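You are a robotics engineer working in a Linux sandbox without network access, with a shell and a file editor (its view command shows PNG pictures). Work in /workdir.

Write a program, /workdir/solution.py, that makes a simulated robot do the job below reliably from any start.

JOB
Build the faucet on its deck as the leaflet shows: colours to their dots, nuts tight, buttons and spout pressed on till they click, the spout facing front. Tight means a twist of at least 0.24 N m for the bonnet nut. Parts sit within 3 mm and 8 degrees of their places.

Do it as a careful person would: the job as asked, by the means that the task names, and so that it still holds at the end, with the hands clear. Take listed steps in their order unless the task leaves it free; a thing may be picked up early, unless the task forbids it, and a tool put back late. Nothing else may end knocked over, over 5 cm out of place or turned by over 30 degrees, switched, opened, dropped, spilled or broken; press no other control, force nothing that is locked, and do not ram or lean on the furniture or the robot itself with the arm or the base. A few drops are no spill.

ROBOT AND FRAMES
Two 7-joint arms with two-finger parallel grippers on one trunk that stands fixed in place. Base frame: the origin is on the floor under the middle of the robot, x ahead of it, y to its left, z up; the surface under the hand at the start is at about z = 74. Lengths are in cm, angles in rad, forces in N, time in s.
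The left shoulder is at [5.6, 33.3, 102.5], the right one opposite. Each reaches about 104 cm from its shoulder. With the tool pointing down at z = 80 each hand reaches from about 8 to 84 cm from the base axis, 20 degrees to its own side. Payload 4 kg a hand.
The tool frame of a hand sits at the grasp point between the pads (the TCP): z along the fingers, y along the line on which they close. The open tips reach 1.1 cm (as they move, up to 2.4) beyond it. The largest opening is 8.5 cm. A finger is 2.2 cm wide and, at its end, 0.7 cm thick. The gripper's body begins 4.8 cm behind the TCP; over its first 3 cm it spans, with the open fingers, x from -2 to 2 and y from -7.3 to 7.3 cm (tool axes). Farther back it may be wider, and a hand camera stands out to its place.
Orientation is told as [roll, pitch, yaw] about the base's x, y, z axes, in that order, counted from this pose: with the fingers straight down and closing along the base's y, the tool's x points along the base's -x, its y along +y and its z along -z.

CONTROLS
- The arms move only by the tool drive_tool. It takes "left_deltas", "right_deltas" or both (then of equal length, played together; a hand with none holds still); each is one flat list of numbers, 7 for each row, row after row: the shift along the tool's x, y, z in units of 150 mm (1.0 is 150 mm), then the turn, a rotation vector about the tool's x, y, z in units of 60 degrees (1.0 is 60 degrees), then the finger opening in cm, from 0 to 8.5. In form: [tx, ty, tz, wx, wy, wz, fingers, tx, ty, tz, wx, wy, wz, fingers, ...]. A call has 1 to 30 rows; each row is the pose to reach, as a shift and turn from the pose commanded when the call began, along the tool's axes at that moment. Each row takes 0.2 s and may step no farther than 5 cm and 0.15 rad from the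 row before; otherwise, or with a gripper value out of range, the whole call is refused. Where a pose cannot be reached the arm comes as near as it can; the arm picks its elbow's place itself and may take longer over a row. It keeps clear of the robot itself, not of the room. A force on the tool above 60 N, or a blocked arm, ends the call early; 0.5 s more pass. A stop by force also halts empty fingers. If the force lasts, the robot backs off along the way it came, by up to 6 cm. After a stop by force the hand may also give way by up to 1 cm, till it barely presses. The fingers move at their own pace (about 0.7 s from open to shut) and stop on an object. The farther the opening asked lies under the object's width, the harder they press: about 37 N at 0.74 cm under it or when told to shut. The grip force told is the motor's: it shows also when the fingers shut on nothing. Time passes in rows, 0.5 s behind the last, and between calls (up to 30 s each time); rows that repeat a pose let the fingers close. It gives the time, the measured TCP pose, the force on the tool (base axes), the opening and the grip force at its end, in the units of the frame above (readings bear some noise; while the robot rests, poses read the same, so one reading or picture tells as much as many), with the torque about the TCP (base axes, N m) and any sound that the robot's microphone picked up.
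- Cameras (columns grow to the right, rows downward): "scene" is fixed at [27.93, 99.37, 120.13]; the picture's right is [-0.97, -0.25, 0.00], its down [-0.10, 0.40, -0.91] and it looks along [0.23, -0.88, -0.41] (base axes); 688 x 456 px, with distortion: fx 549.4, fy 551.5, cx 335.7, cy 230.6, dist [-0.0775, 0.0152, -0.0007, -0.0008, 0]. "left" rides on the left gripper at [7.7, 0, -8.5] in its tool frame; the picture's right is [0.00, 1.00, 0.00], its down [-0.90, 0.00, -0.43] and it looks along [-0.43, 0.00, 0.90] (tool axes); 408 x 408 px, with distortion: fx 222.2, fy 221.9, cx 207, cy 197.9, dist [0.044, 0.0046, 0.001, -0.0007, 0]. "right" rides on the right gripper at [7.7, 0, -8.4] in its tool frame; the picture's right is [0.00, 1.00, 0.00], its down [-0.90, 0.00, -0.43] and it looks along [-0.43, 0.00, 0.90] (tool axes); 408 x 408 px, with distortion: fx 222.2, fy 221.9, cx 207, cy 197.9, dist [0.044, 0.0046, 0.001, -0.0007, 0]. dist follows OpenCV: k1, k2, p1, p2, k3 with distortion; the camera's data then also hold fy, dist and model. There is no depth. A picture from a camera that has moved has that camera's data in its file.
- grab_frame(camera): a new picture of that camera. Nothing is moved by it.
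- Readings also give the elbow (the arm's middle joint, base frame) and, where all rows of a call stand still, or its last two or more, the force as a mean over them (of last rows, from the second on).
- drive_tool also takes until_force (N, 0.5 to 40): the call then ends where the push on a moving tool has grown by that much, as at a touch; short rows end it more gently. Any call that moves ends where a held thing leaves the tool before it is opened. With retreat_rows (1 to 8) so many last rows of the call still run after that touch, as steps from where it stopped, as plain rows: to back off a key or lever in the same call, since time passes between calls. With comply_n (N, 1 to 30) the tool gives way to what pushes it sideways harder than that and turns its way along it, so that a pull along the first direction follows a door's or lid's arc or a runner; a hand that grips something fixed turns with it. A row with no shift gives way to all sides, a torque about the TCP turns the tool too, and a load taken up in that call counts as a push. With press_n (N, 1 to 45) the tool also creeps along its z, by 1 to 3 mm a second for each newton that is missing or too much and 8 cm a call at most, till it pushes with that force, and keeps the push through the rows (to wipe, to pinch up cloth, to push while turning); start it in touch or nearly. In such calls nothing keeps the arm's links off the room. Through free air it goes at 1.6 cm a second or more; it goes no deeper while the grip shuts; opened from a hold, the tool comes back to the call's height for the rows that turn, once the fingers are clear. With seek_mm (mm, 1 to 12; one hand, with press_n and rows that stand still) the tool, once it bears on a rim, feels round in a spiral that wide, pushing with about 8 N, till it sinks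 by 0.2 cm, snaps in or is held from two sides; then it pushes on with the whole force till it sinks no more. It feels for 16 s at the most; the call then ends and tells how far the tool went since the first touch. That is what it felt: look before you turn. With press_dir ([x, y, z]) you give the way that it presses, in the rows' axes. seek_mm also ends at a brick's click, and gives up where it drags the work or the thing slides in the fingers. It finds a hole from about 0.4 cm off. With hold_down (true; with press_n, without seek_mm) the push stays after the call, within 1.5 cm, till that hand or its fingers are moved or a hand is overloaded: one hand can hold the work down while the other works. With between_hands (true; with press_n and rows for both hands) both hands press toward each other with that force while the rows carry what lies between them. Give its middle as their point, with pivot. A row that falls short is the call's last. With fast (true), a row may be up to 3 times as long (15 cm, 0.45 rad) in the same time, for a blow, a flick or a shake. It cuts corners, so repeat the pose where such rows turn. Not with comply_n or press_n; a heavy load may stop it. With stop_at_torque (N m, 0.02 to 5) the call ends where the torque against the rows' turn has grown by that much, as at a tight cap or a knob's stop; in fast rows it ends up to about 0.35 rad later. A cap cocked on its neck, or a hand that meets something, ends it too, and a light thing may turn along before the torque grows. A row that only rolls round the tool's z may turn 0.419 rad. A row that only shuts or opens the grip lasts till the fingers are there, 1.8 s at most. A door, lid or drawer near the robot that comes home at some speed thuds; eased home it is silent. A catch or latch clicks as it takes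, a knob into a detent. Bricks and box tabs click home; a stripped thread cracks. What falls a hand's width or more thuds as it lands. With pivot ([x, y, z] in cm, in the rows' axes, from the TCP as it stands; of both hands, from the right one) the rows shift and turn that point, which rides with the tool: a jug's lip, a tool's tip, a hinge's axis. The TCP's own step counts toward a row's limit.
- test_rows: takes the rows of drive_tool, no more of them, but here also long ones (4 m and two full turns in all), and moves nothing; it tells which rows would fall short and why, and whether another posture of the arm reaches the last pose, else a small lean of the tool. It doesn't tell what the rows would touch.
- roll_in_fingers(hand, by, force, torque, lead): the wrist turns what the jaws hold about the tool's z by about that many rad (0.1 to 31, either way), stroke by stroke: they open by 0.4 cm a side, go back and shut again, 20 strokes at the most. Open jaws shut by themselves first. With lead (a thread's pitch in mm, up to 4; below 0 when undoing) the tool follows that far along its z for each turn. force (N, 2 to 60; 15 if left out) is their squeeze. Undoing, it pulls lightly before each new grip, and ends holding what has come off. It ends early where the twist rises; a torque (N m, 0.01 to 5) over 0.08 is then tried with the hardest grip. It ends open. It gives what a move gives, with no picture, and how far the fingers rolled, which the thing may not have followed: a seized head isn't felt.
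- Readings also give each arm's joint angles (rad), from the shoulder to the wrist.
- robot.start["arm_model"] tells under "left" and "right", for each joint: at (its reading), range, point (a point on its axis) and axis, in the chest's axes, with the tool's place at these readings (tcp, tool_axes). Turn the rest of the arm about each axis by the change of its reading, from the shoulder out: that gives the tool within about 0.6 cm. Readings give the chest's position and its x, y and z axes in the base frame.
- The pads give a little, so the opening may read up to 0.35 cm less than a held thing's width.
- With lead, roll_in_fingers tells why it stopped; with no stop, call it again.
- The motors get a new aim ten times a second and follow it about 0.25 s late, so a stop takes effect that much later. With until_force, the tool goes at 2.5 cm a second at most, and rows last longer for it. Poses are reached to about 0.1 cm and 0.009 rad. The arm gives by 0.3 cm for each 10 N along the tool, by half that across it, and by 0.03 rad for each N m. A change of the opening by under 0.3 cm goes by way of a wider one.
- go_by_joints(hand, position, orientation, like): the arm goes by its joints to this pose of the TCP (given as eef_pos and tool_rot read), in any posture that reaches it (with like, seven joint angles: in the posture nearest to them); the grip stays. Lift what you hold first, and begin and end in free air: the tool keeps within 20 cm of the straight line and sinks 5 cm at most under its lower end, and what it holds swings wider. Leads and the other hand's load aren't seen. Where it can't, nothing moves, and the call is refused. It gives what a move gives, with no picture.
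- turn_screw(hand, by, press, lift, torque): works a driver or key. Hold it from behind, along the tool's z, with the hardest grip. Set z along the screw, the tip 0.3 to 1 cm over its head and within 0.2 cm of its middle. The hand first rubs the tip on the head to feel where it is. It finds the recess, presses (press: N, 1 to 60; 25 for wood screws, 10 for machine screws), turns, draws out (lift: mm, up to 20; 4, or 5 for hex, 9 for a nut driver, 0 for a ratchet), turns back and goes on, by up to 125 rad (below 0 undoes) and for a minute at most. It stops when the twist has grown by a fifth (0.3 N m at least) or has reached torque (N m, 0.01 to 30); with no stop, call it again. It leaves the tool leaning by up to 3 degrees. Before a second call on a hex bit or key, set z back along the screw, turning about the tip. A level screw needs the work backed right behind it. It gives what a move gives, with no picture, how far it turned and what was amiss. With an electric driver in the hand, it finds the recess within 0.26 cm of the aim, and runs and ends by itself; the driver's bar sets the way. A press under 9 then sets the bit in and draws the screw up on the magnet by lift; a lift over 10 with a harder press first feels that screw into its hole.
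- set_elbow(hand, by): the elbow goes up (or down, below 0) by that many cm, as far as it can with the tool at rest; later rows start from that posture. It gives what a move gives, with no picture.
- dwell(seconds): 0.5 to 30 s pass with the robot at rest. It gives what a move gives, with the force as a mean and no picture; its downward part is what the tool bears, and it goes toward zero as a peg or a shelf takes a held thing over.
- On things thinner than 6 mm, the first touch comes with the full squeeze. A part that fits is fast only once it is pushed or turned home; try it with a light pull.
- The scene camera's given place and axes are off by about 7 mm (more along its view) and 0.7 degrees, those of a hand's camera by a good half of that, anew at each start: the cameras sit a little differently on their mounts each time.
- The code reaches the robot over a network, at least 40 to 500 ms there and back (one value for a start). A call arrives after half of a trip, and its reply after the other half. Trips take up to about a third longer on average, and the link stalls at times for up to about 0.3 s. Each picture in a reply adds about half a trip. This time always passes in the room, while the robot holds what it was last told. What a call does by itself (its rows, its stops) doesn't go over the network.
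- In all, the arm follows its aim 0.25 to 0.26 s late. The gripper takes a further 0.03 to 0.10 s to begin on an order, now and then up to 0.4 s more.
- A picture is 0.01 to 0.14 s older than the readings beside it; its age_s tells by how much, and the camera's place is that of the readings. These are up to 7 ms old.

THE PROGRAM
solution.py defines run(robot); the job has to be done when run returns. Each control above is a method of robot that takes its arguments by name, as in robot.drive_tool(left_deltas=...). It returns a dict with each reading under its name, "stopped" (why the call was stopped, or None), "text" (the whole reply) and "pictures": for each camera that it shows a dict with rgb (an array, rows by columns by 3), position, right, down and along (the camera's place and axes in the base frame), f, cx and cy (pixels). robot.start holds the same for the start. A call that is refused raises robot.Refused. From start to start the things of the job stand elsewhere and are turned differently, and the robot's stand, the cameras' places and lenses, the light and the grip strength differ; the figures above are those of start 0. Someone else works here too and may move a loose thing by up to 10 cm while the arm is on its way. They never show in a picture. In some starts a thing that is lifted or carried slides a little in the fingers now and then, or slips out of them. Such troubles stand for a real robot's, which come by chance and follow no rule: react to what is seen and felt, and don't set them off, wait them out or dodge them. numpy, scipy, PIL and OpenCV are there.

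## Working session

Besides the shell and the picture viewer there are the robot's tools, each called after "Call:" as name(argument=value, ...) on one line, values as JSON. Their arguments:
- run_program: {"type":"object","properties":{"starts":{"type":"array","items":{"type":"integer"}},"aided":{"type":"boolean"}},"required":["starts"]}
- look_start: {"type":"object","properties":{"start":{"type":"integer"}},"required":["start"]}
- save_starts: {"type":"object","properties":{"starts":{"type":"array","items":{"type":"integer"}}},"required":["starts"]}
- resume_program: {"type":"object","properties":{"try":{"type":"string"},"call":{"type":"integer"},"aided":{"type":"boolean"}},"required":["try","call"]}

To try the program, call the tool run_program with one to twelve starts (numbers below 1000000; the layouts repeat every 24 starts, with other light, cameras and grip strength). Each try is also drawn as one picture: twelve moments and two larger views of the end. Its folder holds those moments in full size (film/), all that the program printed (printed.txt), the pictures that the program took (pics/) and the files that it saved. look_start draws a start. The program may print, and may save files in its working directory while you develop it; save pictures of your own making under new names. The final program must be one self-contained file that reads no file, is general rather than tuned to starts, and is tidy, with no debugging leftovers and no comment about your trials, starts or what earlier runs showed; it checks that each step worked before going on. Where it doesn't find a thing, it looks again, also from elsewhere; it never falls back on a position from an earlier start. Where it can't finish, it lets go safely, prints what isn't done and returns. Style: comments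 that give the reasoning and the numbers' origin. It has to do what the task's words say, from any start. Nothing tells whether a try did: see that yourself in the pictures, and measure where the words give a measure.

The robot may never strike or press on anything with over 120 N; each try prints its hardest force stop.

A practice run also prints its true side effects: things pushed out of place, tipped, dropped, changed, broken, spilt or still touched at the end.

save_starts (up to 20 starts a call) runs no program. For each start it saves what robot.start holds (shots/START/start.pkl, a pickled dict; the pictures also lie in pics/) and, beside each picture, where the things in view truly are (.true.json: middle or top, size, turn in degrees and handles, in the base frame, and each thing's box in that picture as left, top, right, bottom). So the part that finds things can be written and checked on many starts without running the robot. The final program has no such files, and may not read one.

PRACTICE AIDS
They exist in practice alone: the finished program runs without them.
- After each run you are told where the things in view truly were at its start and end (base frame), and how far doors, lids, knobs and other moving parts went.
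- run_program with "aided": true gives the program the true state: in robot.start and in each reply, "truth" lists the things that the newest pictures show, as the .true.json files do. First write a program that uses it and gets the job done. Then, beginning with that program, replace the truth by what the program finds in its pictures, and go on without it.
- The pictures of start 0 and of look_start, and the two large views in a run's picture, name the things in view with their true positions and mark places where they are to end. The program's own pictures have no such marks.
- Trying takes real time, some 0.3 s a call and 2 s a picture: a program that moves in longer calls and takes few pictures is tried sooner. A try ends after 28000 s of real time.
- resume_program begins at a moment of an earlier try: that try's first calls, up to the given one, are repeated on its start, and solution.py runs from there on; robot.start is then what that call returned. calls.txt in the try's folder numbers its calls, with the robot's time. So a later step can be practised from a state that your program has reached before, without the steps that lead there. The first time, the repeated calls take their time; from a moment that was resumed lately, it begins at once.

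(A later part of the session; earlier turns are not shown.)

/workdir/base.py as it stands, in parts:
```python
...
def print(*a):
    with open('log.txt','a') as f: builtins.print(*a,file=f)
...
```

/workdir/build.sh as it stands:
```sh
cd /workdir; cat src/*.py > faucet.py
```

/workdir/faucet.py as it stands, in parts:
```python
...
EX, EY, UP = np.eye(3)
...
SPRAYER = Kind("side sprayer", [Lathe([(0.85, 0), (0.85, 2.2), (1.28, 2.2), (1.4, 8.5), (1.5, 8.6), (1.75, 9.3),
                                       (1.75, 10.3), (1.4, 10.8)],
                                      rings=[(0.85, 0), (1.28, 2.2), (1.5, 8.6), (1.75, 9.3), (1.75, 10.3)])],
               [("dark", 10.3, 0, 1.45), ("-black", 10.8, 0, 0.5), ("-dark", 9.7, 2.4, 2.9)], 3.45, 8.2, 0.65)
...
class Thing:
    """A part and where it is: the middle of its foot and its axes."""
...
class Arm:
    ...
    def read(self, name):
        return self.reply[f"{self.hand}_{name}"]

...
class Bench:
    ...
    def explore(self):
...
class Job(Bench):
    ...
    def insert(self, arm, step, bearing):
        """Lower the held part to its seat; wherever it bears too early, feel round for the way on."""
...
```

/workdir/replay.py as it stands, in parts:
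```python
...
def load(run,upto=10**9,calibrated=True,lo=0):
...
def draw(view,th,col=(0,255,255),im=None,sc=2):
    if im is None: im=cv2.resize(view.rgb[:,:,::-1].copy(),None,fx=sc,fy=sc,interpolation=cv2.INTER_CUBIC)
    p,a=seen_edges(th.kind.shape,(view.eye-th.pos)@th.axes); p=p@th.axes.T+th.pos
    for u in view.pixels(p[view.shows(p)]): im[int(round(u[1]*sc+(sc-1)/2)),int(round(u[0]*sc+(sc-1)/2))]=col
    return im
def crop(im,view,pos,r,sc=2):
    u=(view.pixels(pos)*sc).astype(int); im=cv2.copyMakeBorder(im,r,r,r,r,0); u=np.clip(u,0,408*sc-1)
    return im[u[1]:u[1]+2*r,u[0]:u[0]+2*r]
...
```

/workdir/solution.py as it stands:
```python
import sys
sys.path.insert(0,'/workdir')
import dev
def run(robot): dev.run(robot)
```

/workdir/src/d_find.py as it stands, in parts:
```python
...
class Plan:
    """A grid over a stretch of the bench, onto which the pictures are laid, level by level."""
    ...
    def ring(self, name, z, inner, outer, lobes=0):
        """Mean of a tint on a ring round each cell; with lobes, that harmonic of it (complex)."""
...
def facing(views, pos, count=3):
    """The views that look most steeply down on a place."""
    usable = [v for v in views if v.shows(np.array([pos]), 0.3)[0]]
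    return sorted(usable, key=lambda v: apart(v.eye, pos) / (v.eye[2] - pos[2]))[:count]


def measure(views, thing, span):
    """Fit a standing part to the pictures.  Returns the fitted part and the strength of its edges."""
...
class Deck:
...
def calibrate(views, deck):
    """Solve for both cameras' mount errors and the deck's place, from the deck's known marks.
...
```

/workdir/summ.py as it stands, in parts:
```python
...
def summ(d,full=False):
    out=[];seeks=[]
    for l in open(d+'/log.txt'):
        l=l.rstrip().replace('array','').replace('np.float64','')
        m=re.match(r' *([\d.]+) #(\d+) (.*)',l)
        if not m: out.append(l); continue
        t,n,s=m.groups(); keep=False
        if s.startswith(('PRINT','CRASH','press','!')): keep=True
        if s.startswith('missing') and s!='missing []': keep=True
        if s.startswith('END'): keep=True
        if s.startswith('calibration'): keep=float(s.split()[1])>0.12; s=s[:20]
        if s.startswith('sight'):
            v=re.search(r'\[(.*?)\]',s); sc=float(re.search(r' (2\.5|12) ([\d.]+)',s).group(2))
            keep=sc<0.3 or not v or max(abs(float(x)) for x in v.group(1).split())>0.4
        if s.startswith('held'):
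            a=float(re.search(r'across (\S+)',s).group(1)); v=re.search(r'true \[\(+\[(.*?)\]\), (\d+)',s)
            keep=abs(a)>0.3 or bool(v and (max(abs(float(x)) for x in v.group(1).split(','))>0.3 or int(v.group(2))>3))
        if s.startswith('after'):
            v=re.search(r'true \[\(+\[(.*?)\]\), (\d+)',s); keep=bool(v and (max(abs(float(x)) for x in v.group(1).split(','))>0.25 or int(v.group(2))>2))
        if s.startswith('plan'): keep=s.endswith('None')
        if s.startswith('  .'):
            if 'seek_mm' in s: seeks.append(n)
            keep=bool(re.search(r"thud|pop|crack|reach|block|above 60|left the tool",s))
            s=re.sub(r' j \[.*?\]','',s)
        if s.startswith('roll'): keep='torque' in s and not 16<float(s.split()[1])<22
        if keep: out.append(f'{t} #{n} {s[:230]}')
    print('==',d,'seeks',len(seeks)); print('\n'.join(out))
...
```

View /workdir/start0/pics/000_scene.png

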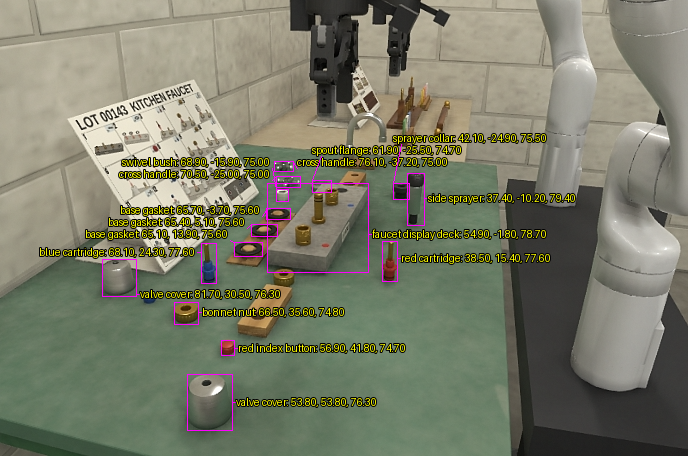

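```bash
cd /workdir; for d in runs/013_start* runs/012*; do echo $d $(ls $d/p0*.pkl | wc -l) $(grep -c calibration $d/log.txt); done; sh build.sh; cat > wrapper_survey.py <<'E'
import sys
sys.path.insert(0,'/workdir')
import cv2; cv2.setNumThreads(1)
import dev, faucet as F
def fn(robot):
    j=F.Job(robot); j.explore()
def run(robot): dev.run(robot,fn)
E
cp wrapper_survey.py solution.py
```

```text
runs/013_start1 10 0
runs/013_start10 20 0
runs/013_start11 16 0
runs/013_start12 10 0
runs/013_start2 20 0
runs/013_start3 94 1
runs/013_start4 120 1
runs/013_start5 12 0
runs/013_start6 104 1
runs/013_start7 106 1
runs/013_start8 10 0
runs/013_start9 12 0
runs/012_start0 107 1
runs/012_start19 94 1
```

Call:
run_program(starts=[13,14,15,16,17,18,20,21,22,23], aided=true)

```text
start 13: the program ran to its end; ended at 115 s after 45 calls; force stops 0; side effects: none; picture: runs/014_start13/film.png
truly, at the start (base frame, cm): faucet display deck middle [57.2, -4.3, 78.7], turned -89.0 degrees; base gasket middle [68.7, 5.0, 75.6], turned -87.0 degrees; base gasket middle [69.2, -3.8, 75.6], turned -87.0 degrees; base gasket middle [69.6, -12.6, 75.6], turned -87.0 degrees; red cartridge middle [44.7, 1.6, 77.6], turned -38.0 degrees; valve cover middle [83.8, 30.2, 76.3], turned -157.0 degrees; cross handle middle [71.9, -24.6, 75.0], turned 112.0 degrees; blue cartridge middle [69.7, 44.2, 77.6], turned 176.0 degrees; valve cover middle [68.5, 19.5, 76.3], turned 179.0 degrees; cross handle middle [85.4, -28.5, 75.0], turned -64.0 degrees; spout flange middle [64.9, -33.7, 74.7], turned -101.0 degrees; swivel bush middle [69.4, -44.3, 75.0], turned 159.0 degrees; sprayer collar middle [34.6, -8.5, 75.5], turned -176.0 degrees; side sprayer middle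 [45.1, -5.9, 79.4], turned 153.0 degrees; bonnet nut middle [60.9, 32.0, 74.8], turned -168.0 degrees; red index button middle [69.4, 34.8, 74.7], turned 108.0 degrees
truly, at the end (base frame, cm): faucet display deck middle [57.2, -4.3, 78.7], turned -89.0 degrees; base gasket middle [68.7, 5.0, 75.6], turned -87.0 degrees; base gasket middle [69.2, -3.8, 75.6], turned -87.0 degrees; base gasket middle [69.6, -12.6, 75.6], turned -87.0 degrees; red cartridge middle [44.7, 1.6, 77.6], turned -38.0 degrees; cross handle middle [71.9, -24.6, 75.0], turned 112.0 degrees; blue cartridge middle [69.7, 44.2, 77.6], turned 176.0 degrees; valve cover middle [68.5, 19.5, 76.3], turned 179.0 degrees; cross handle middle [85.4, -28.5, 75.0], turned -64.0 degrees; spout flange middle [64.9, -33.7, 74.7], turned -101.0 degrees; swivel bush middle [69.4, -44.3, 75.0], turned 159.0 degrees; sprayer collar middle [34.6, -8.5, 75.5], turned -176.0 degrees; side sprayer middle [45.1, -5.9, 79.4], turned 153.0 degrees; bonnet nut middle [60.9, 32.0, 74.8], turned -168.0 degrees; red index button middle [69.4, 34.8, 74.7], turned 108.0 degrees; bonnet nut middle [60.7, 25.1, 74.8], turned 83.0 degrees

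start 14: the program ran to its end; ended at 85 s after 36 calls; force stops 0; side effects: none; picture: runs/014_start14/film.png
truly, at the start (base frame, cm): faucet display deck middle [58.3, -18.0, 78.7], turned -91.0 degrees; base gasket middle [69.8, -13.2, 75.6], turned -90.0 degrees; base gasket middle [69.8, -22.0, 75.6], turned -90.0 degrees; base gasket middle [69.9, -30.8, 75.6], turned -90.0 degrees; red cartridge middle [72.0, 7.7, 77.6], turned -61.0 degrees; valve cover middle [35.7, -7.6, 76.3], turned -90.0 degrees; cross handle middle [34.5, -46.2, 75.0], turned -38.0 degrees; blue cartridge middle [43.1, -10.3, 77.6], turned 19.0 degrees; valve cover middle [81.8, 15.8, 76.3], turned -94.0 degrees; cross handle middle [70.2, -46.3, 75.0], turned 12.0 degrees; spout flange middle [81.1, -46.0, 74.7], turned -121.0 degrees; swivel bush middle [73.8, -37.9, 75.0], turned 155.0 degrees; sprayer collar middle [46.4, -24.4, 75.5], turned -8.0 degrees; side sprayer middle [69.9, -71.5, 79.4], turned 92.0 degrees; bonnet nut middle [65.8, 11.5, 74.8], turned 111.0 degrees; red index button middle [69.1, 23.0, 74.7], turned 81.0 degrees
truly, at the end (base frame, cm): faucet display deck middle [58.3, -18.0, 78.7], turned -91.0 degrees; base gasket middle [69.8, -13.2, 75.6], turned -90.0 degrees; base gasket middle [69.8, -22.0, 75.6], turned -90.0 degrees; base gasket middle [69.9, -30.8, 75.6], turned -90.0 degrees; valve cover middle [35.7, -7.6, 76.3], turned -90.0 degrees; cross handle middle [34.5, -46.2, 75.0], turned -38.0 degrees; blue cartridge middle [43.1, -10.3, 77.6], turned 19.0 degrees; cross handle middle [70.2, -46.3, 75.0], turned 12.0 degrees; spout flange middle [81.1, -46.0, 74.7], turned -121.0 degrees; swivel bush middle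 [73.8, -37.9, 75.0], turned 155.0 degrees; sprayer collar middle [46.4, -24.4, 75.5], turned -8.0 degrees; side sprayer middle [69.9, -71.5, 79.4], turned 92.0 degrees; blue index button middle [49.8, 9.4, 74.7], turned 66.0 degrees; gooseneck spout middle [73.8, -61.9, 82.3], turned -66.0 degrees; gasket holder middle [69.8, -22.0, 74.9], turned -90.0 degrees; sprayer holder middle [55.0, -48.5, 75.0], turned -90.0 degrees
CRASH

start 15: the program ran to its end; ended at 111 s after 46 calls; force stops 0; side effects: none; picture: runs/014_start15/film.png
truly, at the start (base frame, cm): faucet display deck middle [58.2, -9.9, 78.7], turned -92.0 degrees; base gasket middle [72.9, -0.9, 75.6], turned -101.0 degrees; base gasket middle [71.3, -9.6, 75.6], turned -101.0 degrees; base gasket middle [69.7, -18.2, 75.6], turned -101.0 degrees; red cartridge middle [71.2, 12.2, 77.6], turned 139.0 degrees; valve cover middle [50.7, 19.9, 76.3], turned -46.0 degrees; cross handle middle [73.6, -36.3, 75.0], turned 9.0 degrees; blue cartridge middle [47.6, 26.8, 77.6], turned 58.0 degrees; valve cover middle [80.0, 29.2, 76.3], turned 152.0 degrees; cross handle middle [46.4, -33.8, 75.0], turned -94.0 degrees; spout flange middle [47.5, -51.3, 74.7], turned 126.0 degrees; swivel bush middle [70.8, -28.3, 75.0], turned 180.0 degrees; sprayer collar middle [64.4, -53.2, 75.5], turned -174.0 degrees; side sprayer middle [87.9, -38.7, 79.4], turned -134.0 degrees; bonnet nut middle [77.8, 20.0, 74.8], turned -11.0 degrees; red index button middle [63.8, 39.8, 74.7], turned 158.0 degrees
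truly, at the end (base frame, cm): faucet display deck middle [58.2, -9.9, 78.7], turned -92.0 degrees; base gasket middle [72.9, -0.9, 75.6], turned -101.0 degrees; base gasket middle [71.3, -9.6, 75.6], turned -101.0 degrees; base gasket middle [69.7, -18.2, 75.6], turned -101.0 degrees; red cartridge middle [71.2, 12.2, 77.6], turned 139.0 degrees; valve cover middle [50.7, 19.9, 76.3], turned -46.0 degrees; cross handle middle [73.6, -36.3, 75.0], turned 9.0 degrees; blue cartridge middle [47.6, 26.8, 77.6], turned 58.0 degrees; valve cover middle [80.0, 29.2, 76.3], turned 152.0 degrees; cross handle middle [46.4, -33.8, 75.0], turned -94.0 degrees; spout flange middle [47.5, -51.3, 74.7], turned 126.0 degrees; swivel bush middle [70.8, -28.3, 75.0], turned 180.0 degrees; sprayer collar middle [64.4, -53.2, 75.5], turned -174.0 degrees; side sprayer middle [87.9, -38.7, 79.4], turned -134.0 degrees; bonnet nut middle [77.8, 20.0, 74.8], turned -11.0 degrees; bonnet nut middle [69.1, 21.0, 74.8], turned 108.0 degrees

start 16: the program ran to its end; ended at 109 s after 45 calls; force stops 0; side effects: none; picture: runs/014_start16/film.png
truly, at the start (base frame, cm): faucet display deck middle [56.6, -7.4, 78.7], turned -90.0 degrees; base gasket middle [67.2, 0.8, 75.6], turned -81.0 degrees; base gasket middle [68.6, -7.9, 75.6], turned -81.0 degrees; base gasket middle [69.9, -16.6, 75.6], turned -81.0 degrees; red cartridge middle [40.5, -0.4, 77.6], turned -129.0 degrees; valve cover middle [82.8, 36.3, 76.3], turned -95.0 degrees; cross handle middle [70.5, -35.0, 75.0], turned -90.0 degrees; blue cartridge middle [41.2, 14.5, 77.6], turned -164.0 degrees; valve cover middle [82.1, 18.4, 76.3], turned 31.0 degrees; cross handle middle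 [67.7, -44.3, 75.0], turned 13.0 degrees; spout flange middle [50.7, -53.3, 74.7], turned 85.0 degrees; swivel bush middle [68.9, -26.2, 75.0], turned -21.0 degrees; sprayer collar middle [38.0, -40.9, 75.5], turned -86.0 degrees; side sprayer middle [45.7, -33.8, 79.4], turned -89.0 degrees; bonnet nut middle [69.3, 24.8, 74.8], turned 80.0 degrees; red index button middle [82.4, 28.5, 74.7], turned 67.0 degrees
truly, at the end (base frame, cm): faucet display deck middle [56.6, -7.4, 78.7], turned -90.0 degrees; base gasket middle [67.2, 0.8, 75.6], turned -81.0 degrees; base gasket middle [68.6, -7.9, 75.6], turned -81.0 degrees; base gasket middle [69.9, -16.6, 75.6], turned -81.0 degrees; red cartridge middle [40.5, -0.4, 77.6], turned -129.0 degrees; valve cover middle [82.8, 36.3, 76.3], turned -95.0 degrees; cross handle middle [70.5, -35.0, 75.0], turned -90.0 degrees; blue cartridge middle [41.2, 14.5, 77.6], turned -164.0 degrees; valve cover middle [82.1, 18.4, 76.3], turned 31.0 degrees; cross handle middle [67.7, -44.3, 75.0], turned 13.0 degrees; spout flange middle [50.7, -53.3, 74.7], turned 85.0 degrees; swivel bush middle [68.9, -26.2, 75.0], turned -21.0 degrees; sprayer collar middle [38.0, -40.9, 75.5], turned -86.0 degrees; side sprayer middle [45.7, -33.8, 79.4], turned -89.0 degrees; bonnet nut middle [69.3, 24.8, 74.8], turned 80.0 degrees; red index button middle [82.4, 28.5, 74.7], turned 67.0 degrees

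start 17: the program ran to its end; ended at 110 s after 45 calls; force stops 0; side effects: none; picture: runs/014_start17/film.png
truly, at the start (base frame, cm): faucet display deck middle [55.5, -3.3, 78.7], turned -89.0 degrees; base gasket middle [71.4, 6.8, 75.6], turned -105.0 degrees; base gasket middle [69.1, -1.7, 75.6], turned -105.0 degrees; base gasket middle [66.8, -10.1, 75.6], turned -105.0 degrees; red cartridge middle [43.1, 19.6, 77.6], turned 63.0 degrees; valve cover middle [78.3, 33.3, 76.3], turned 166.0 degrees; cross handle middle [69.9, -27.1, 75.0], turned 49.0 degrees; blue cartridge middle [65.0, 14.3, 77.6], turned -86.0 degrees; valve cover middle [63.1, 45.1, 76.3], turned 138.0 degrees; cross handle middle [82.3, -36.7, 75.0], turned 119.0 degrees; spout flange middle [36.0, -26.3, 74.7], turned -99.0 degrees; swivel bush middle [81.9, -48.2, 75.0], turned 41.0 degrees; sprayer collar middle [67.7, -40.1, 75.5], turned -100.0 degrees; side sprayer middle [32.9, -18.0, 79.4], turned 29.0 degrees; bonnet nut middle [68.8, 24.3, 74.8], turned 87.0 degrees; red index button middle [64.5, 32.8, 74.7], turned 120.0 degrees
truly, at the end (base frame, cm): faucet display deck middle [55.5, -3.3, 78.7], turned -89.0 degrees; base gasket middle [71.4, 6.8, 75.6], turned -105.0 degrees; base gasket middle [69.1, -1.7, 75.6], turned -105.0 degrees; base gasket middle [66.8, -10.1, 75.6], turned -105.0 degrees; red cartridge middle [43.1, 19.6, 77.6], turned 63.0 degrees; valve cover middle [78.3, 33.3, 76.3], turned 166.0 degrees; cross handle middle [69.9, -27.1, 75.0], turned 49.0 degrees; blue cartridge middle [65.0, 14.3, 77.6], turned -86.0 degrees; valve cover middle [63.1, 45.1, 76.3], turned 138.0 degrees; cross handle middle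 [82.3, -36.7, 75.0], turned 119.0 degrees; spout flange middle [36.0, -26.3, 74.7], turned -99.0 degrees; swivel bush middle [81.9, -48.2, 75.0], turned 41.0 degrees; sprayer collar middle [67.7, -40.1, 75.5], turned -100.0 degrees; side sprayer middle [32.9, -18.0, 79.4], turned 29.0 degrees; bonnet nut middle [68.8, 24.3, 74.8], turned 87.0 degrees; red index button middle [64.5, 32.8, 74.7], turned 120.0 degrees

start 18: the program ran to its end; ended at 127 s after 45 calls; force stops 0; side effects: none; picture: runs/014_start18/film.png
truly, at the start (base frame, cm): faucet display deck middle [62.9, -4.7, 78.7], turned -93.0 degrees; base gasket middle [76.6, 1.6, 75.6], turned -93.0 degrees; base gasket middle [76.2, -7.2, 75.6], turned -93.0 degrees; base gasket middle [75.8, -16.0, 75.6], turned -93.0 degrees; red cartridge middle [78.0, 41.7, 77.6], turned 20.0 degrees; valve cover middle [50.5, 28.2, 76.3], turned -79.0 degrees; cross handle middle [71.7, -31.9, 75.0], turned 173.0 degrees; blue cartridge middle [89.8, 24.0, 77.6], turned 147.0 degrees; valve cover middle [57.2, 46.2, 76.3], turned 156.0 degrees; cross handle middle [91.1, -34.6, 75.0], turned 17.0 degrees; spout flange middle [39.6, -4.4, 74.7], turned 114.0 degrees; swivel bush middle [44.9, -40.5, 75.0], turned 179.0 degrees; sprayer collar middle [49.0, -3.5, 75.5], turned 86.0 degrees; side sprayer middle [44.0, -27.6, 79.4], turned -46.0 degrees; bonnet nut middle [70.3, 28.7, 74.8], turned 98.0 degrees; red index button middle [76.7, 24.5, 74.7], turned 125.0 degrees
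truly, at the end (base frame, cm): faucet display deck middle [62.9, -4.7, 78.7], turned -93.0 degrees; base gasket middle [76.6, 1.6, 75.6], turned -93.0 degrees; base gasket middle [76.2, -7.2, 75.6], turned -93.0 degrees; base gasket middle [75.8, -16.0, 75.6], turned -93.0 degrees; red cartridge middle [78.0, 41.7, 77.6], turned 20.0 degrees; valve cover middle [50.5, 28.2, 76.3], turned -79.0 degrees; cross handle middle [71.7, -31.9, 75.0], turned 173.0 degrees; blue cartridge middle [89.8, 24.0, 77.6], turned 147.0 degrees; valve cover middle [57.2, 46.2, 76.3], turned 156.0 degrees; cross handle middle [91.1, -34.6, 75.0], turned 17.0 degrees; spout flange middle [39.6, -4.4, 74.7], turned 114.0 degrees; swivel bush middle [44.9, -40.5, 75.0], turned 179.0 degrees; sprayer collar middle [49.0, -3.5, 75.5], turned 86.0 degrees; side sprayer middle [44.0, -27.6, 79.4], turned -46.0 degrees; bonnet nut middle [70.3, 28.7, 74.8], turned 98.0 degrees; red index button middle [76.7, 24.5, 74.7], turned 125.0 degrees

start 20: the program ran to its end; ended at 108 s after 45 calls; force stops 0; side effects: none; picture: runs/014_start20/film.png
truly, at the start (base frame, cm): faucet display deck middle [55.7, -2.7, 78.7], turned -87.0 degrees; base gasket middle [68.9, 8.4, 75.6], turned -93.0 degrees; base gasket middle [68.4, -0.4, 75.6], turned -93.0 degrees; base gasket middle [67.9, -9.2, 75.6], turned -93.0 degrees; red cartridge middle [46.9, 36.1, 77.6], turned -108.0 degrees; valve cover middle [83.8, 36.0, 76.3], turned 63.0 degrees; cross handle middle [72.8, -37.2, 75.0], turned -146.0 degrees; blue cartridge middle [36.8, 10.6, 77.6], turned -177.0 degrees; valve cover middle [71.2, 26.9, 76.3], turned -75.0 degrees; cross handle middle [51.7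, -47.4, 75.0], turned 157.0 degrees; spout flange middle [63.4, -28.9, 74.7], turned 121.0 degrees; swivel bush middle [63.1, -39.2, 75.0], turned 15.0 degrees; sprayer collar middle [67.7, -17.6, 75.5], turned -21.0 degrees; side sprayer middle [33.1, -32.8, 79.4], turned -139.0 degrees; bonnet nut middle [71.0, 16.4, 74.8], turned 86.0 degrees; red index button middle [59.9, 31.5, 74.7], turned 81.0 degrees
truly, at the end (base frame, cm): faucet display deck middle [55.7, -2.7, 78.7], turned -87.0 degrees; base gasket middle [68.9, 8.4, 75.6], turned -93.0 degrees; base gasket middle [68.4, -0.4, 75.6], turned -93.0 degrees; base gasket middle [67.9, -9.2, 75.6], turned -93.0 degrees; red cartridge middle [46.9, 36.1, 77.6], turned -108.0 degrees; valve cover middle [83.8, 36.0, 76.3], turned 63.0 degrees; cross handle middle [72.8, -37.2, 75.0], turned -146.0 degrees; blue cartridge middle [36.8, 10.6, 77.6], turned -177.0 degrees; valve cover middle [71.2, 26.9, 76.3], turned -75.0 degrees; cross handle middle [51.7, -47.4, 75.0], turned 157.0 degrees; spout flange middle [63.4, -28.9, 74.7], turned 121.0 degrees; swivel bush middle [63.1, -39.2, 75.0], turned 15.0 degrees; sprayer collar middle [67.7, -17.6, 75.5], turned -21.0 degrees; side sprayer middle [33.1, -32.8, 79.4], turned -139.0 degrees; bonnet nut middle [71.0, 16.4, 74.8], turned 86.0 degrees; red index button middle [59.9, 31.5, 74.7], turned 81.0 degrees

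start 21: the program ran to its end; ended at 123 s after 45 calls; force stops 0; side effects: none; picture: runs/014_start21/film.png
truly, at the start (base frame, cm): faucet display deck middle [62.4, -1.3, 78.7], turned -89.0 degrees; base gasket middle [73.7, 8.6, 75.6], turned -92.0 degrees; base gasket middle [73.3, -0.1, 75.6], turned -92.0 degrees; base gasket middle [72.9, -8.9, 75.6], turned -92.0 degrees; red cartridge middle [56.3, 41.0, 77.6], turned -81.0 degrees; valve cover middle [76.6, 21.8, 76.3], turned 70.0 degrees; cross handle middle [87.6, -33.2, 75.0], turned 83.0 degrees; blue cartridge middle [49.2, -3.1, 77.6], turned -175.0 degrees; valve cover middle [48.3, 25.1, 76.3], turned -152.0 degrees; cross handle middle [77.1, -33.9, 75.0], turned -9.0 degrees; spout flange middle [73.7, -24.6, 74.7], turned -112.0 degrees; swivel bush middle [52.4, -22.6, 75.0], turned -124.0 degrees; sprayer collar middle [45.1, -24.5, 75.5], turned 7.0 degrees; side sprayer middle [70.0, -34.6, 79.4], turned -99.0 degrees; bonnet nut middle [67.3, 32.3, 74.8], turned 157.0 degrees; red index button middle [78.3, 40.6, 74.7], turned 115.0 degrees
truly, at the end (base frame, cm): faucet display deck middle [62.4, -1.3, 78.7], turned -89.0 degrees; base gasket middle [73.7, 8.6, 75.6], turned -92.0 degrees; base gasket middle [73.3, -0.1, 75.6], turned -92.0 degrees; base gasket middle [72.9, -8.9, 75.6], turned -92.0 degrees; red cartridge middle [56.3, 41.0, 77.6], turned -81.0 degrees; valve cover middle [76.6, 21.8, 76.3], turned 70.0 degrees; cross handle middle [87.6, -33.2, 75.0], turned 83.0 degrees; blue cartridge middle [49.2, -3.1, 77.6], turned -175.0 degrees; valve cover middle [48.3, 25.1, 76.3], turned -152.0 degrees; cross handle middle [77.1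, -33.9, 75.0], turned -9.0 degrees; spout flange middle [73.7, -24.6, 74.7], turned -112.0 degrees; swivel bush middle [52.4, -22.6, 75.0], turned -124.0 degrees; sprayer collar middle [45.1, -24.5, 75.5], turned 7.0 degrees; side sprayer middle [70.0, -34.6, 79.4], turned -99.0 degrees; bonnet nut middle [67.3, 32.3, 74.8], turned 157.0 degrees; red index button middle [78.3, 40.6, 74.7], turned 115.0 degrees

start 22: the program ran to its end; ended at 115 s after 45 calls; force stops 0; side effects: none; picture: runs/014_start22/film.png
truly, at the start (base frame, cm): faucet display deck middle [57.5, 1.5, 78.7], turned -90.0 degrees; base gasket middle [72.0, 12.8, 75.6], turned -96.0 degrees; base gasket middle [71.0, 4.0, 75.6], turned -96.0 degrees; base gasket middle [70.1, -4.7, 75.6], turned -96.0 degrees; red cartridge middle [71.9, 27.2, 77.6], turned 175.0 degrees; valve cover middle [39.8, 27.0, 76.3], turned 151.0 degrees; cross handle middle [69.5, -19.9, 75.0], turned -51.0 degrees; blue cartridge middle [44.6, 7.3, 77.6], turned -128.0 degrees; valve cover middle [68.6, 35.2, 76.3], turned 85.0 degrees; cross handle middle [41.9, -29.7, 75.0], turned 22.0 degrees; spout flange middle [72.1, -34.8, 74.7], turned 38.0 degrees; swivel bush middle [89.0, -27.6, 75.0], turned 159.0 degrees; sprayer collar middle [45.1, -19.3, 75.5], turned -120.0 degrees; side sprayer middle [40.6, -9.0, 79.4], turned 16.0 degrees; bonnet nut middle [60.6, 37.8, 74.8], turned 93.0 degrees; red index button middle [79.4, 44.5, 74.7], turned 39.0 degrees
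truly, at the end (base frame, cm): faucet display deck middle [57.5, 1.5, 78.7], turned -90.0 degrees; base gasket middle [72.0, 12.8, 75.6], turned -96.0 degrees; base gasket middle [71.0, 4.0, 75.6], turned -96.0 degrees; base gasket middle [70.1, -4.7, 75.6], turned -96.0 degrees; red cartridge middle [71.9, 27.2, 77.6], turned 175.0 degrees; valve cover middle [39.8, 27.0, 76.3], turned 151.0 degrees; cross handle middle [69.5, -19.9, 75.0], turned -51.0 degrees; blue cartridge middle [44.6, 7.3, 77.6], turned -128.0 degrees; valve cover middle [68.6, 35.2, 76.3], turned 85.0 degrees; cross handle middle [41.9, -29.7, 75.0], turned 22.0 degrees; spout flange middle [72.1, -34.8, 74.7], turned 38.0 degrees; swivel bush middle [89.0, -27.6, 75.0], turned 159.0 degrees; sprayer collar middle [45.1, -19.3, 75.5], turned -120.0 degrees; side sprayer middle [40.6, -9.0, 79.4], turned 16.0 degrees; bonnet nut middle [60.6, 37.8, 74.8], turned 93.0 degrees; red index button middle [79.4, 44.5, 74.7], turned 39.0 degrees

start 23: the program ran to its end; ended at 107 s after 45 calls; force stops 0; side effects: none; picture: runs/014_start23/film.png
truly, at the start (base frame, cm): faucet display deck middle [54.7, -7.5, 78.7], turned -95.0 degrees; base gasket middle [69.3, 4.5, 75.6], turned -93.0 degrees; base gasket middle [68.9, -4.3, 75.6], turned -93.0 degrees; base gasket middle [68.5, -13.0, 75.6], turned -93.0 degrees; red cartridge middle [76.3, 31.7, 77.6], turned -6.0 degrees; valve cover middle [57.8, 43.3, 76.3], turned -90.0 degrees; cross handle middle [68.6, -62.3, 75.0], turned -52.0 degrees; blue cartridge middle [43.4, 17.9, 77.6], turned 12.0 degrees; valve cover middle [82.3, 26.3, 76.3], turned 98.0 degrees; cross handle middle [71.2, -40.0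, 75.0], turned -67.0 degrees; spout flange middle [61.8, -44.4, 74.7], turned -85.0 degrees; swivel bush middle [50.1, -58.7, 75.0], turned -61.0 degrees; sprayer collar middle [65.8, -31.5, 75.5], turned 153.0 degrees; side sprayer middle [43.8, -42.3, 79.4], turned -152.0 degrees; bonnet nut middle [65.8, 26.9, 74.8], turned 92.0 degrees; red index button middle [67.5, 37.6, 74.7], turned 86.0 degrees
truly, at the end (base frame, cm): faucet display deck middle [54.7, -7.5, 78.7], turned -95.0 degrees; base gasket middle [69.3, 4.5, 75.6], turned -93.0 degrees; base gasket middle [68.9, -4.3, 75.6], turned -93.0 degrees; base gasket middle [68.5, -13.0, 75.6], turned -93.0 degrees; red cartridge middle [76.3, 31.7, 77.6], turned -6.0 degrees; valve cover middle [57.8, 43.3, 76.3], turned -90.0 degrees; cross handle middle [68.6, -62.3, 75.0], turned -52.0 degrees; blue cartridge middle [43.4, 17.9, 77.6], turned 12.0 degrees; valve cover middle [82.3, 26.3, 76.3], turned 98.0 degrees; cross handle middle [71.2, -40.0, 75.0], turned -67.0 degrees; spout flange middle [61.8, -44.4, 74.7], turned -85.0 degrees; swivel bush middle [50.1, -58.7, 75.0], turned -61.0 degrees; sprayer collar middle [65.8, -31.5, 75.5], turned 153.0 degrees; side sprayer middle [43.8, -42.3, 79.4], turned -152.0 degrees; bonnet nut middle [65.8, 26.9, 74.8], turned 92.0 degrees; red index button middle [67.5, 37.6, 74.7], turned 86.0 degrees
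```

```bash
cd /workdir; python3 summ.py 014; for s in 13 14 15 16 17 18 20 21 22 23; do echo == $s; grep -E "spout|rejected|calibration" runs/014_start$s/log.txt | grep -v flange | cut -c1-200 | sed 's/array//g; s/np.float64//g'; done; grep -A14 CRASH runs/014_start14/log.txt | tail -8
```

```text
== runs/014_start13 seeks 0
115.1 #45 END cpu 12.923742826
== runs/014_start14 seeks 0
85.1 #36   . drive l 25  [55.92, -17.49, 89.39] [0.007, 0.112, -2.232] F [0.0, 0.1, 0.3] w 0.0 13.7  {'left hand out of reach, approached as far as the arm can': 'row 22 (row 22: joint 4 at its end (1 is at the shoulder); short by 0.3 cm a
85.1 #36 CRASH Traceback (most recent call last):
  File "/workdir/dev.py", line 56, in run
    try: (fn or F.run)(Wrap(robot))
         ~~~~~~~~~~~~~^^^^^^^^^^^^^
  File "solution.py", line 6, in fn
    j=F.Job(robot); j.explore()
                    ~~~~~~~~~^^
  File "/workdir/faucet.py", line 1089, in explore
    self.calibrate(views)
    ~~~~~~~~~~~~~~^^^^^^^
  File "/workdir/faucet.py", line 1106, in calibrate
    views = views + [self.picture(arm, self.deck.at(x, y, DECK_TOP + z + rise), bearing, tilt)]
                     ~~~~~~~~~~~~^^^^^^^^^^^^^^^^^^^^^^^^^^^^^^^^^^^^^^^^^^^^^^^^^^^^^^^^^^^^^
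  File "/workdir/faucet.py", line 1065, in picture
    arm.travel(pose.shifted(eye - pose.axes @ arm.camera.mount_pos), self.room(), opening=0)
    ~~~~~~~~~~^^^^^^^^^^^^^^^^^^^^^^^^^^^^^^^^^^^^^^^^^^^^^^^^^^^^^^^^^^^^^^^^^^^^^^^^^^^^^^
  File "/workdir/faucet.py", line 987, in travel
    self.move(way[0], *way, step=3.5)
    ~~~~~~~~~^^^^^^^^^^^^^^^^^^^^^^^^
  File "/workdir/faucet.py", line 960, in move
    self.drive(poses[1:] + 2 * poses[-1:])
    ~~~~~~~~~~^^^^^^^^^^^^^^^^^^^^^^^^^^^^
  File "/workdir/faucet.py", line 945, in drive
    raise Trouble(f"the {self.hand} arm did not get there ({stop or 'out of reach'})")
faucet.Trouble: the left arm did not get there (out of reach)

85.1 #36 END cpu 6.298088031
== runs/014_start15 seeks 0
57.9 #27 missing [('valve cover', None, 1)]
110.9 #46 END cpu 11.863345756
== runs/014_start16 seeks 0
109.1 #45 END cpu 12.568850753
== runs/014_start17 seeks 0
109.9 #45 END cpu 12.99392401
== runs/014_start18 seeks 0
125.7 #45 END cpu 12.869882713
== runs/014_start20 seeks 0
57.4 #27 missing [('sprayer collar', None, 1), ('side sprayer', None, 1)]
108.2 #45 missing [('side sprayer', None, 1)]
108.2 #45 END cpu 12.228076588
== runs/014_start21 seeks 0
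65.6 #27 missing [('side sprayer', None, 1)]
122.3 #45 END cpu 12.121672768
== runs/014_start22 seeks 0
114.7 #45 END cpu 12.797823954
== runs/014_start23 seeks 0
57.2 #27 missing [('cartridge', 'blue', 1)]
107.2 #45 END cpu 11.608233205
== 13
  62.4 #27 spout [ 57.2 -50.1  74. ] 0.18565208141021033 (([ 59.13, -50.  ,  75.1 ]), (-3.0522275780744397), ([0.04, 0.  , 1.  ]))
  62.4 #27   rejected blue index button 0.24 [70.08 44.13 74.  ]
  62.4 #27   rejected red index button 0.23 [44.76  1.87 74.  ]
  62.4 #27   rejected side sprayer 0.22 [37.35 -7.72 74.  ]
  62.4 #27   rejected valve cover 0.2 [ 64.78 -33.05  74.  ]
 115.1 #45 calibration 0.08860903126454656 Deck(pos=([57.2 , -0.26, 77.4 ]), yaw=(0.011789872482005286), sides={'red': 1, 'blue': -1}) [([ 0.24,  0.3 , -0.1 , -0.  , -0.  ,  0.  ])
 115.1 #45   rejected red index button 0.29 [44.67  1.66 74.  ]
 115.1 #45   rejected swivel bush 0.26 [61.21 31.76 74.  ]
 115.1 #45   rejected blue index button 0.24 [69.77 44.47 74.  ]
 115.1 #45   rejected valve cover 0.21 [ 64.96 -33.63  74.  ]
 115.1 #45   rejected side sprayer 0.21 [38.13 -7.8  74.  ]
 115.1 #45   rejected bonnet nut 0.15 [69.22  6.09 74.  ]
 115.1 #45   rejected bonnet nut 0.15 [ 70.09 -13.49  74.  ]
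== 14
  57.5 #27 spout [ 75.6 -60.3  74. ] 0.31356959241797216 (([ 78.27, -59.97,  75.1 ]), (-2.7083399593929647), ([-0.01, -0.01,  1.  ]))
  57.5 #27   rejected blue index button 0.34 [ 43.39 -10.5   74.  ]
  57.5 #27   rejected red index button 0.27 [72.66  7.88 74.  ]
  57.5 #27   rejected swivel bush 0.25 [61.43  4.51 74.  ]
  57.5 #27   rejected side sprayer 0.2 [ 47.49 -25.81  74.  ]
== 15
  57.9 #27 spout [ 80.  -52.1  74. ] 0.26654778684149844 (([ 81.85, -52.24,  75.1 ]), (-3.138654674004428), ([ 0.04, -0.  ,  1.  ]))
  57.9 #27   rejected swivel bush 0.3 [50.86 20.48 74.  ]
  57.9 #27   rejected side sprayer 0.29 [70.71 -8.44 74.  ]
  57.9 #27   rejected red index button 0.27 [71.44 12.28 74.  ]
  57.9 #27   rejected blue index button 0.25 [47.52 26.89 74.  ]
  57.9 #27   rejected bonnet nut 0.16 [ 70.29 -19.29  74.  ]
  57.9 #27   rejected side sprayer 0.15 [ 66.43 -54.31  74.  ]
 110.9 #46 calibration 0.11085622179260354 Deck(pos=([58.39, -5.95, 77.4 ]), yaw=(-0.024853062340945937), sides={'red': 1, 'blue': -1}) [([-0.03, -0.01, -0.8 , -0.01, -0.  , -0.01]
 110.9 #46   rejected swivel bush 0.31 [50.46 19.09 74.  ]
 110.9 #46   rejected side sprayer 0.31 [70.35 -8.5  74.  ]
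 110.9 #46   rejected red index button 0.28 [71.2  12.32 74.  ]
 110.9 #46   rejected blue index button 0.27 [47.61 26.58 74.  ]
== 16
  58.0 #27 spout [ 65.1 -52.4  74. ] 0.23905379848984512 (([ 67.3 , -52.53,  75.1 ]), (-3.1386712000615944), ([-0.03,  0.  ,  1.  ]))
  58.0 #27   rejected side sprayer 0.31 [68.18 -7.14 74.  ]
  58.0 #27   rejected blue index button 0.29 [40.55 14.69 74.  ]
  58.0 #27   rejected red index button 0.26 [40.27 -0.28 74.  ]
  58.0 #27   rejected valve cover 0.21 [ 50.39 -53.13  74.  ]
 109.1 #45 calibration 0.06719412303273486 Deck(pos=([56.54, -3.42, 77.4 ]), yaw=(0.0009326473169959665), sides={'red': 1, 'blue': -1}) [([ 0.46,  0.23, -0.09,  0.  , -0.  ,  0.  ]
 109.1 #45   rejected blue index button 0.31 [41.22 14.54 74.  ]
 109.1 #45   rejected red index button 0.27 [40.28 -0.54 74.  ]
 109.1 #45   rejected valve cover 0.21 [ 50.71 -53.27  74.  ]
== 17
  59.0 #27 spout [ 67.6 -52.8  74. ] 0.3163189416895269 (([ 69.39, -53.93,  75.1 ]), (2.679808305066961), ([-0.02,  0.01,  1.  ]))
  59.0 #27   rejected red index button 0.35 [42.8  19.67 74.  ]
  59.0 #27   rejected blue index button 0.3 [64.69 14.27 74.  ]
  59.0 #27   rejected side sprayer 0.25 [ 67.79 -38.04  74.  ]
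  59.0 #27   rejected red index button 0.18 [63.14 23.07 74.  ]
  59.0 #27   rejected swivel bush 0.18 [62.53 46.29 74.  ]
 109.9 #45 calibration 0.09597743096157885 Deck(pos=([55.47,  0.68, 77.4 ]), yaw=(0.015286357348774138), sides={'red': 1, 'blue': -1}) [([-0.03, -0.06, -0.51,  0.  , -0.  , -0.  ])
 109.9 #45   rejected red index button 0.34 [43.12 19.58 74.  ]
 109.9 #45   rejected blue index button 0.25 [65.14 13.9  74.  ]
 109.9 #45   rejected side sprayer 0.25 [ 67.88 -38.27  74.  ]
 109.9 #45   rejected swivel bush 0.18 [62.43 46.89 74.  ]
== 18
  66.9 #27 spout [ 73.8 -48.2  74. ] 0.2934480482184199 (([ 76.05, -47.77,  75.1 ]), (-2.8776570227928264), ([-0.03, -0.01,  1.  ]))
  66.9 #27   rejected side sprayer 0.29 [49.32 -4.19 74.  ]
  66.9 #27   rejected red index button 0.29 [78.04 41.63 74.  ]
  66.9 #27   rejected blue index button 0.29 [89.72 23.82 74.  ]
  66.9 #27   rejected bonnet nut 0.16 [60.11 21.98 74.  ]
  66.9 #27   rejected bonnet nut 0.15 [ 76.29 -17.49  74.  ]
 125.7 #45 calibration 0.0880758367201345 Deck(pos=([63.12, -0.8 , 77.4 ]), yaw=(-0.05713091161179261), sides={'red': 1, 'blue': -1}) [([-0.02,  0.13,  0.24,  0.  ,  0.  , -0.01]),
 125.7 #45   rejected side sprayer 0.31 [49.2  -3.85 74.  ]
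 125.7 #45   rejected blue index button 0.28 [89.6  23.97 74.  ]
 125.7 #45   rejected red index button 0.28 [77.82 41.51 74.  ]
 125.7 #45   rejected swivel bush 0.16 [57.36 46.91 74.  ]
== 20
  57.4 #27 spout [ 67.7 -51.8  74. ] 0.1880581748366305 (([ 70.11, -51.27,  75.1 ]), (-3.0245719490555243), ([0., 0., 1.]))
  57.4 #27   rejected blue index button 0.3 [36.91 10.73 74.  ]
  57.4 #27   rejected red index button 0.29 [46.95 36.29 74.  ]
  57.4 #27   rejected swivel bush 0.22 [ 63.69 -28.56  74.  ]
  57.4 #27   rejected sprayer collar 0.19 [ 67.81 -17.32  74.  ]
  57.4 #27   rejected bonnet nut 0.16 [69.69  9.49 74.  ]
  57.4 #27   rejected swivel bush 0.16 [71.05 28.35 74.  ]
 108.2 #45 calibration 0.06205762455744 Deck(pos=([55.52,  1.24, 77.4 ]), yaw=(0.04461414684186263), sides={'red': 1, 'blue': -1}) [([ 0.13,  0.58,  0.16,  0.01, -0.  ,  0.  ]), ar
 108.2 #45   rejected blue index button 0.31 [36.67 10.61 74.  ]
 108.2 #45   rejected red index button 0.27 [46.85 36.15 74.  ]
 108.2 #45   rejected valve cover 0.22 [ 63.92 -31.98  74.  ]
 108.2 #45   rejected bonnet nut 0.17 [69.29  9.29 74.  ]
 108.2 #45   rejected swivel bush 0.16 [70.98 28.31 74.  ]
== 21
  65.6 #27 spout [ 70.7 -49.3  74. ] 0.19978841335736586 (([ 72.91, -49.13,  75.1 ]), (-2.9385630151941116), ([-0.03, -0.01,  1.  ]))
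  65.6 #27   rejected red index button 0.31 [56.47 41.45 74.  ]
  65.6 #27   rejected blue index button 0.23 [49.06 -3.48 74.  ]
  65.6 #27   rejected side sprayer 0.21 [ 46.39 -26.87  74.  ]
  65.6 #27   rejected bonnet nut 0.15 [60.71 31.22 74.  ]
  65.6 #27   rejected bonnet nut 0.15 [60.58 22.78 74.  ]
 122.3 #45 calibration 0.06987504522301857 Deck(pos=([62.41,  2.67, 77.4 ]), yaw=(0.01781708890830786), sides={'red': 1, 'blue': -1}) [([ 0.3 ,  0.  , -0.1 , -0.01,  0.  ,  0.  ]),
 122.3 #45   rejected red index button 0.31 [56.3 41.  74. ]
 122.3 #45   rejected blue index button 0.24 [49.17 -3.1  74.  ]
 122.3 #45   rejected bonnet nut 0.16 [60.47 23.36 74.  ]
== 22
  62.1 #27 spout [ 55.6 -42.   74. ] 0.30831923875557266 (([ 57.89, -42.59,  75.1 ]), (2.899019547690293), ([-0.04,  0.01,  1.  ]))
  62.1 #27   rejected blue index button 0.31 [44.38  7.28 74.  ]
  62.1 #27   rejected red index button 0.25 [71.7 27.3 74. ]
  62.1 #27   rejected red index button 0.2 [60.16 38.59 74.  ]
  62.1 #27   rejected bonnet nut 0.17 [72.09 13.89 74.  ]
 114.7 #45 calibration 0.10237363338031003 Deck(pos=([57.54,  5.47, 77.4 ]), yaw=(0.0031547043786114646), sides={'red': 1, 'blue': -1}) [([ 0.07, -0.33,  0.48, -0.  ,  0.01, -0.  ]
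 114.7 #45   rejected blue index button 0.29 [44.59  7.17 74.  ]
 114.7 #45   rejected red index button 0.27 [72.02 26.95 74.  ]
 114.7 #45   rejected bonnet nut 0.18 [72.49 13.49 74.  ]
 114.7 #45   rejected red index button 0.16 [60.23 37.37 74.  ]
== 23
  57.2 #27 spout [ 62.5 -52.7  74. ] 0.1669460827025614 (([ 64. , -52.7,  75.1]), (-3.066405254546983), ([0.08, 0.  , 1.  ]))
  57.2 #27   rejected red index button 0.27 [76.29 31.72 74.  ]
  57.2 #27   rejected blue index button 0.26 [43.54 18.46 74.  ]
  57.2 #27   rejected blue cartridge 0.17 [43.27 17.88 74.  ]
  57.2 #27   rejected swivel bush 0.17 [57.56 43.91 74.  ]
  57.2 #27   rejected swivel bush 0.17 [ 66.38 -62.48  74.  ]
  57.2 #27   rejected side sprayer 0.16 [ 68.75 -11.43  74.  ]
  57.2 #27   rejected bonnet nut 0.16 [ 68.89 -14.49  74.  ]
 107.2 #45 calibration 0.055712162820244514 Deck(pos=([55.09, -3.57, 77.4 ]), yaw=(-0.08617844256436262), sides={'red': 1, 'blue': -1}) [([ 0.05, -0.2 ,  0.05,  0.  , -0.  ,  0.  ]
 107.2 #45   rejected blue index button 0.3 [43.49 17.76 74.  ]
 107.2 #45   rejected side sprayer 0.29 [68.71 -4.71 74.  ]
 107.2 #45   rejected red index button 0.28 [76.49 31.68 74.  ]
 107.2 #45   rejected swivel bush 0.18 [57.86 43.91 74.  ]
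 107.2 #45   rejected bonnet nut 0.16 [69.89  5.49 74.  ]
 107.2 #45   rejected gasket 0.15 [ 61.24 -45.49  75.4 ]
  File "/workdir/faucet.py", line 1089, in explore
    self.calibrate(views)
    ~~~~~~~~~~~~~~^^^^^^^
  File "/workdir/faucet.py", line 1106, in calibrate
    views = views + [self.picture(arm, self.deck.at(x, y, DECK_TOP + z + rise), bearing, tilt)]
                     ~~~~~~~~~~~~^^^^^^^^^^^^^^^^^^^^^^^^^^^^^^^^^^^^^^^^^^^^^^^^^^^^^^^^^^^^^
  File "/workdir/faucet.py", line 1065, in picture
    arm.travel(pose.shifted(eye - pose.axes @ arm.camera.mount_pos), self.room(), opening=0)
```

```bash
cd /workdir; cat > t_det.py <<'E'
from replay import *
import os
RUNS=[d for d in sorted(glob.glob('runs/01[2-9]_start*')+glob.glob('runs/0[2-9]*_start*')) if os.path.exists(d+'/log.txt') and 'calibration' in open(d+'/log.txt').read()]
def setup(run,calibrated=True):
    txt=open(run+'/log.txt').read()
    m=re.search(r'#(\d+) calibration \S+ Deck\(pos=array\(\[(.*?)\]\), yaw=np.float64\((.*?)\), sides=(\{.*?\})',txt)
    deck=Deck(np.array([float(x) for x in m.group(2).split(',')]),float(m.group(3)),eval(m.group(4)))
    V=load(run,int(m.group(1)),calibrated)
    if calibrated:
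        fs=[f for f in sorted(glob.glob(run+'/p0*.pkl')) if int(f[-8:-4])>int(m.group(1))]
        if not fs or len({pickle.load(open(f,'rb'))['hand'] for f in fs[:30]})<2: calibrate(V[:10]+V[12:],deck)
    T={}
    for v in V[:12]:
        for t in v.d['truth'] or []: T[t['name'],tuple(np.round(t['centre'],0))]=t
    return V,deck,list(T.values())
if __name__=='__main__':
    ims=[]
    for run,name in (('runs/013_start4','side sprayer'),('runs/014_start20','side sprayer'),('runs/014_start21','side sprayer'),('runs/014_start16','side sprayer')):
        V,deck,T=setup(run); t=[t for t in T if t['name']==name][0]; c=np.array(t['centre'],float); th=Thing(SPRAYER,None,np.r_[c[:2],74],np.eye(3))
        vs=facing(V[:10],c+5*UP,3); row=[crop(draw(v,th),v,c,110) for v in vs]; row+=[0*row[0]]*(3-len(row)); ims.append(np.hstack(row))
        plan=Plan(V[:10],c-6,c+6.1); print(run,c,[round(float(plan.ring(n.lstrip('-'),74+z,a,b)[0][30,30]),2) for n,z,a,b in SPRAYER.zones],measure(vs,th,0.6)[1])
    cv2.imwrite('v/a.png',np.vstack(ims))
E
python3 t_det.py
```

```text
runs/013_start4 [ 47.4 -60.2  79.4] [0.24, 0.0, 0.0] 0.6456750631332397Traceback (most recent call last):
  File "/workdir/t_det.py", line 20, in <module>
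    vs=facing(V[:10],c+5*UP,3); row=[crop(draw(v,th),v,c,110) for v in vs]; row+=[0*row[0]]*(3-len(row)); ims.append(np.hstack(row))
                                                                                    ~~~^^^
IndexError: list index out of range
```

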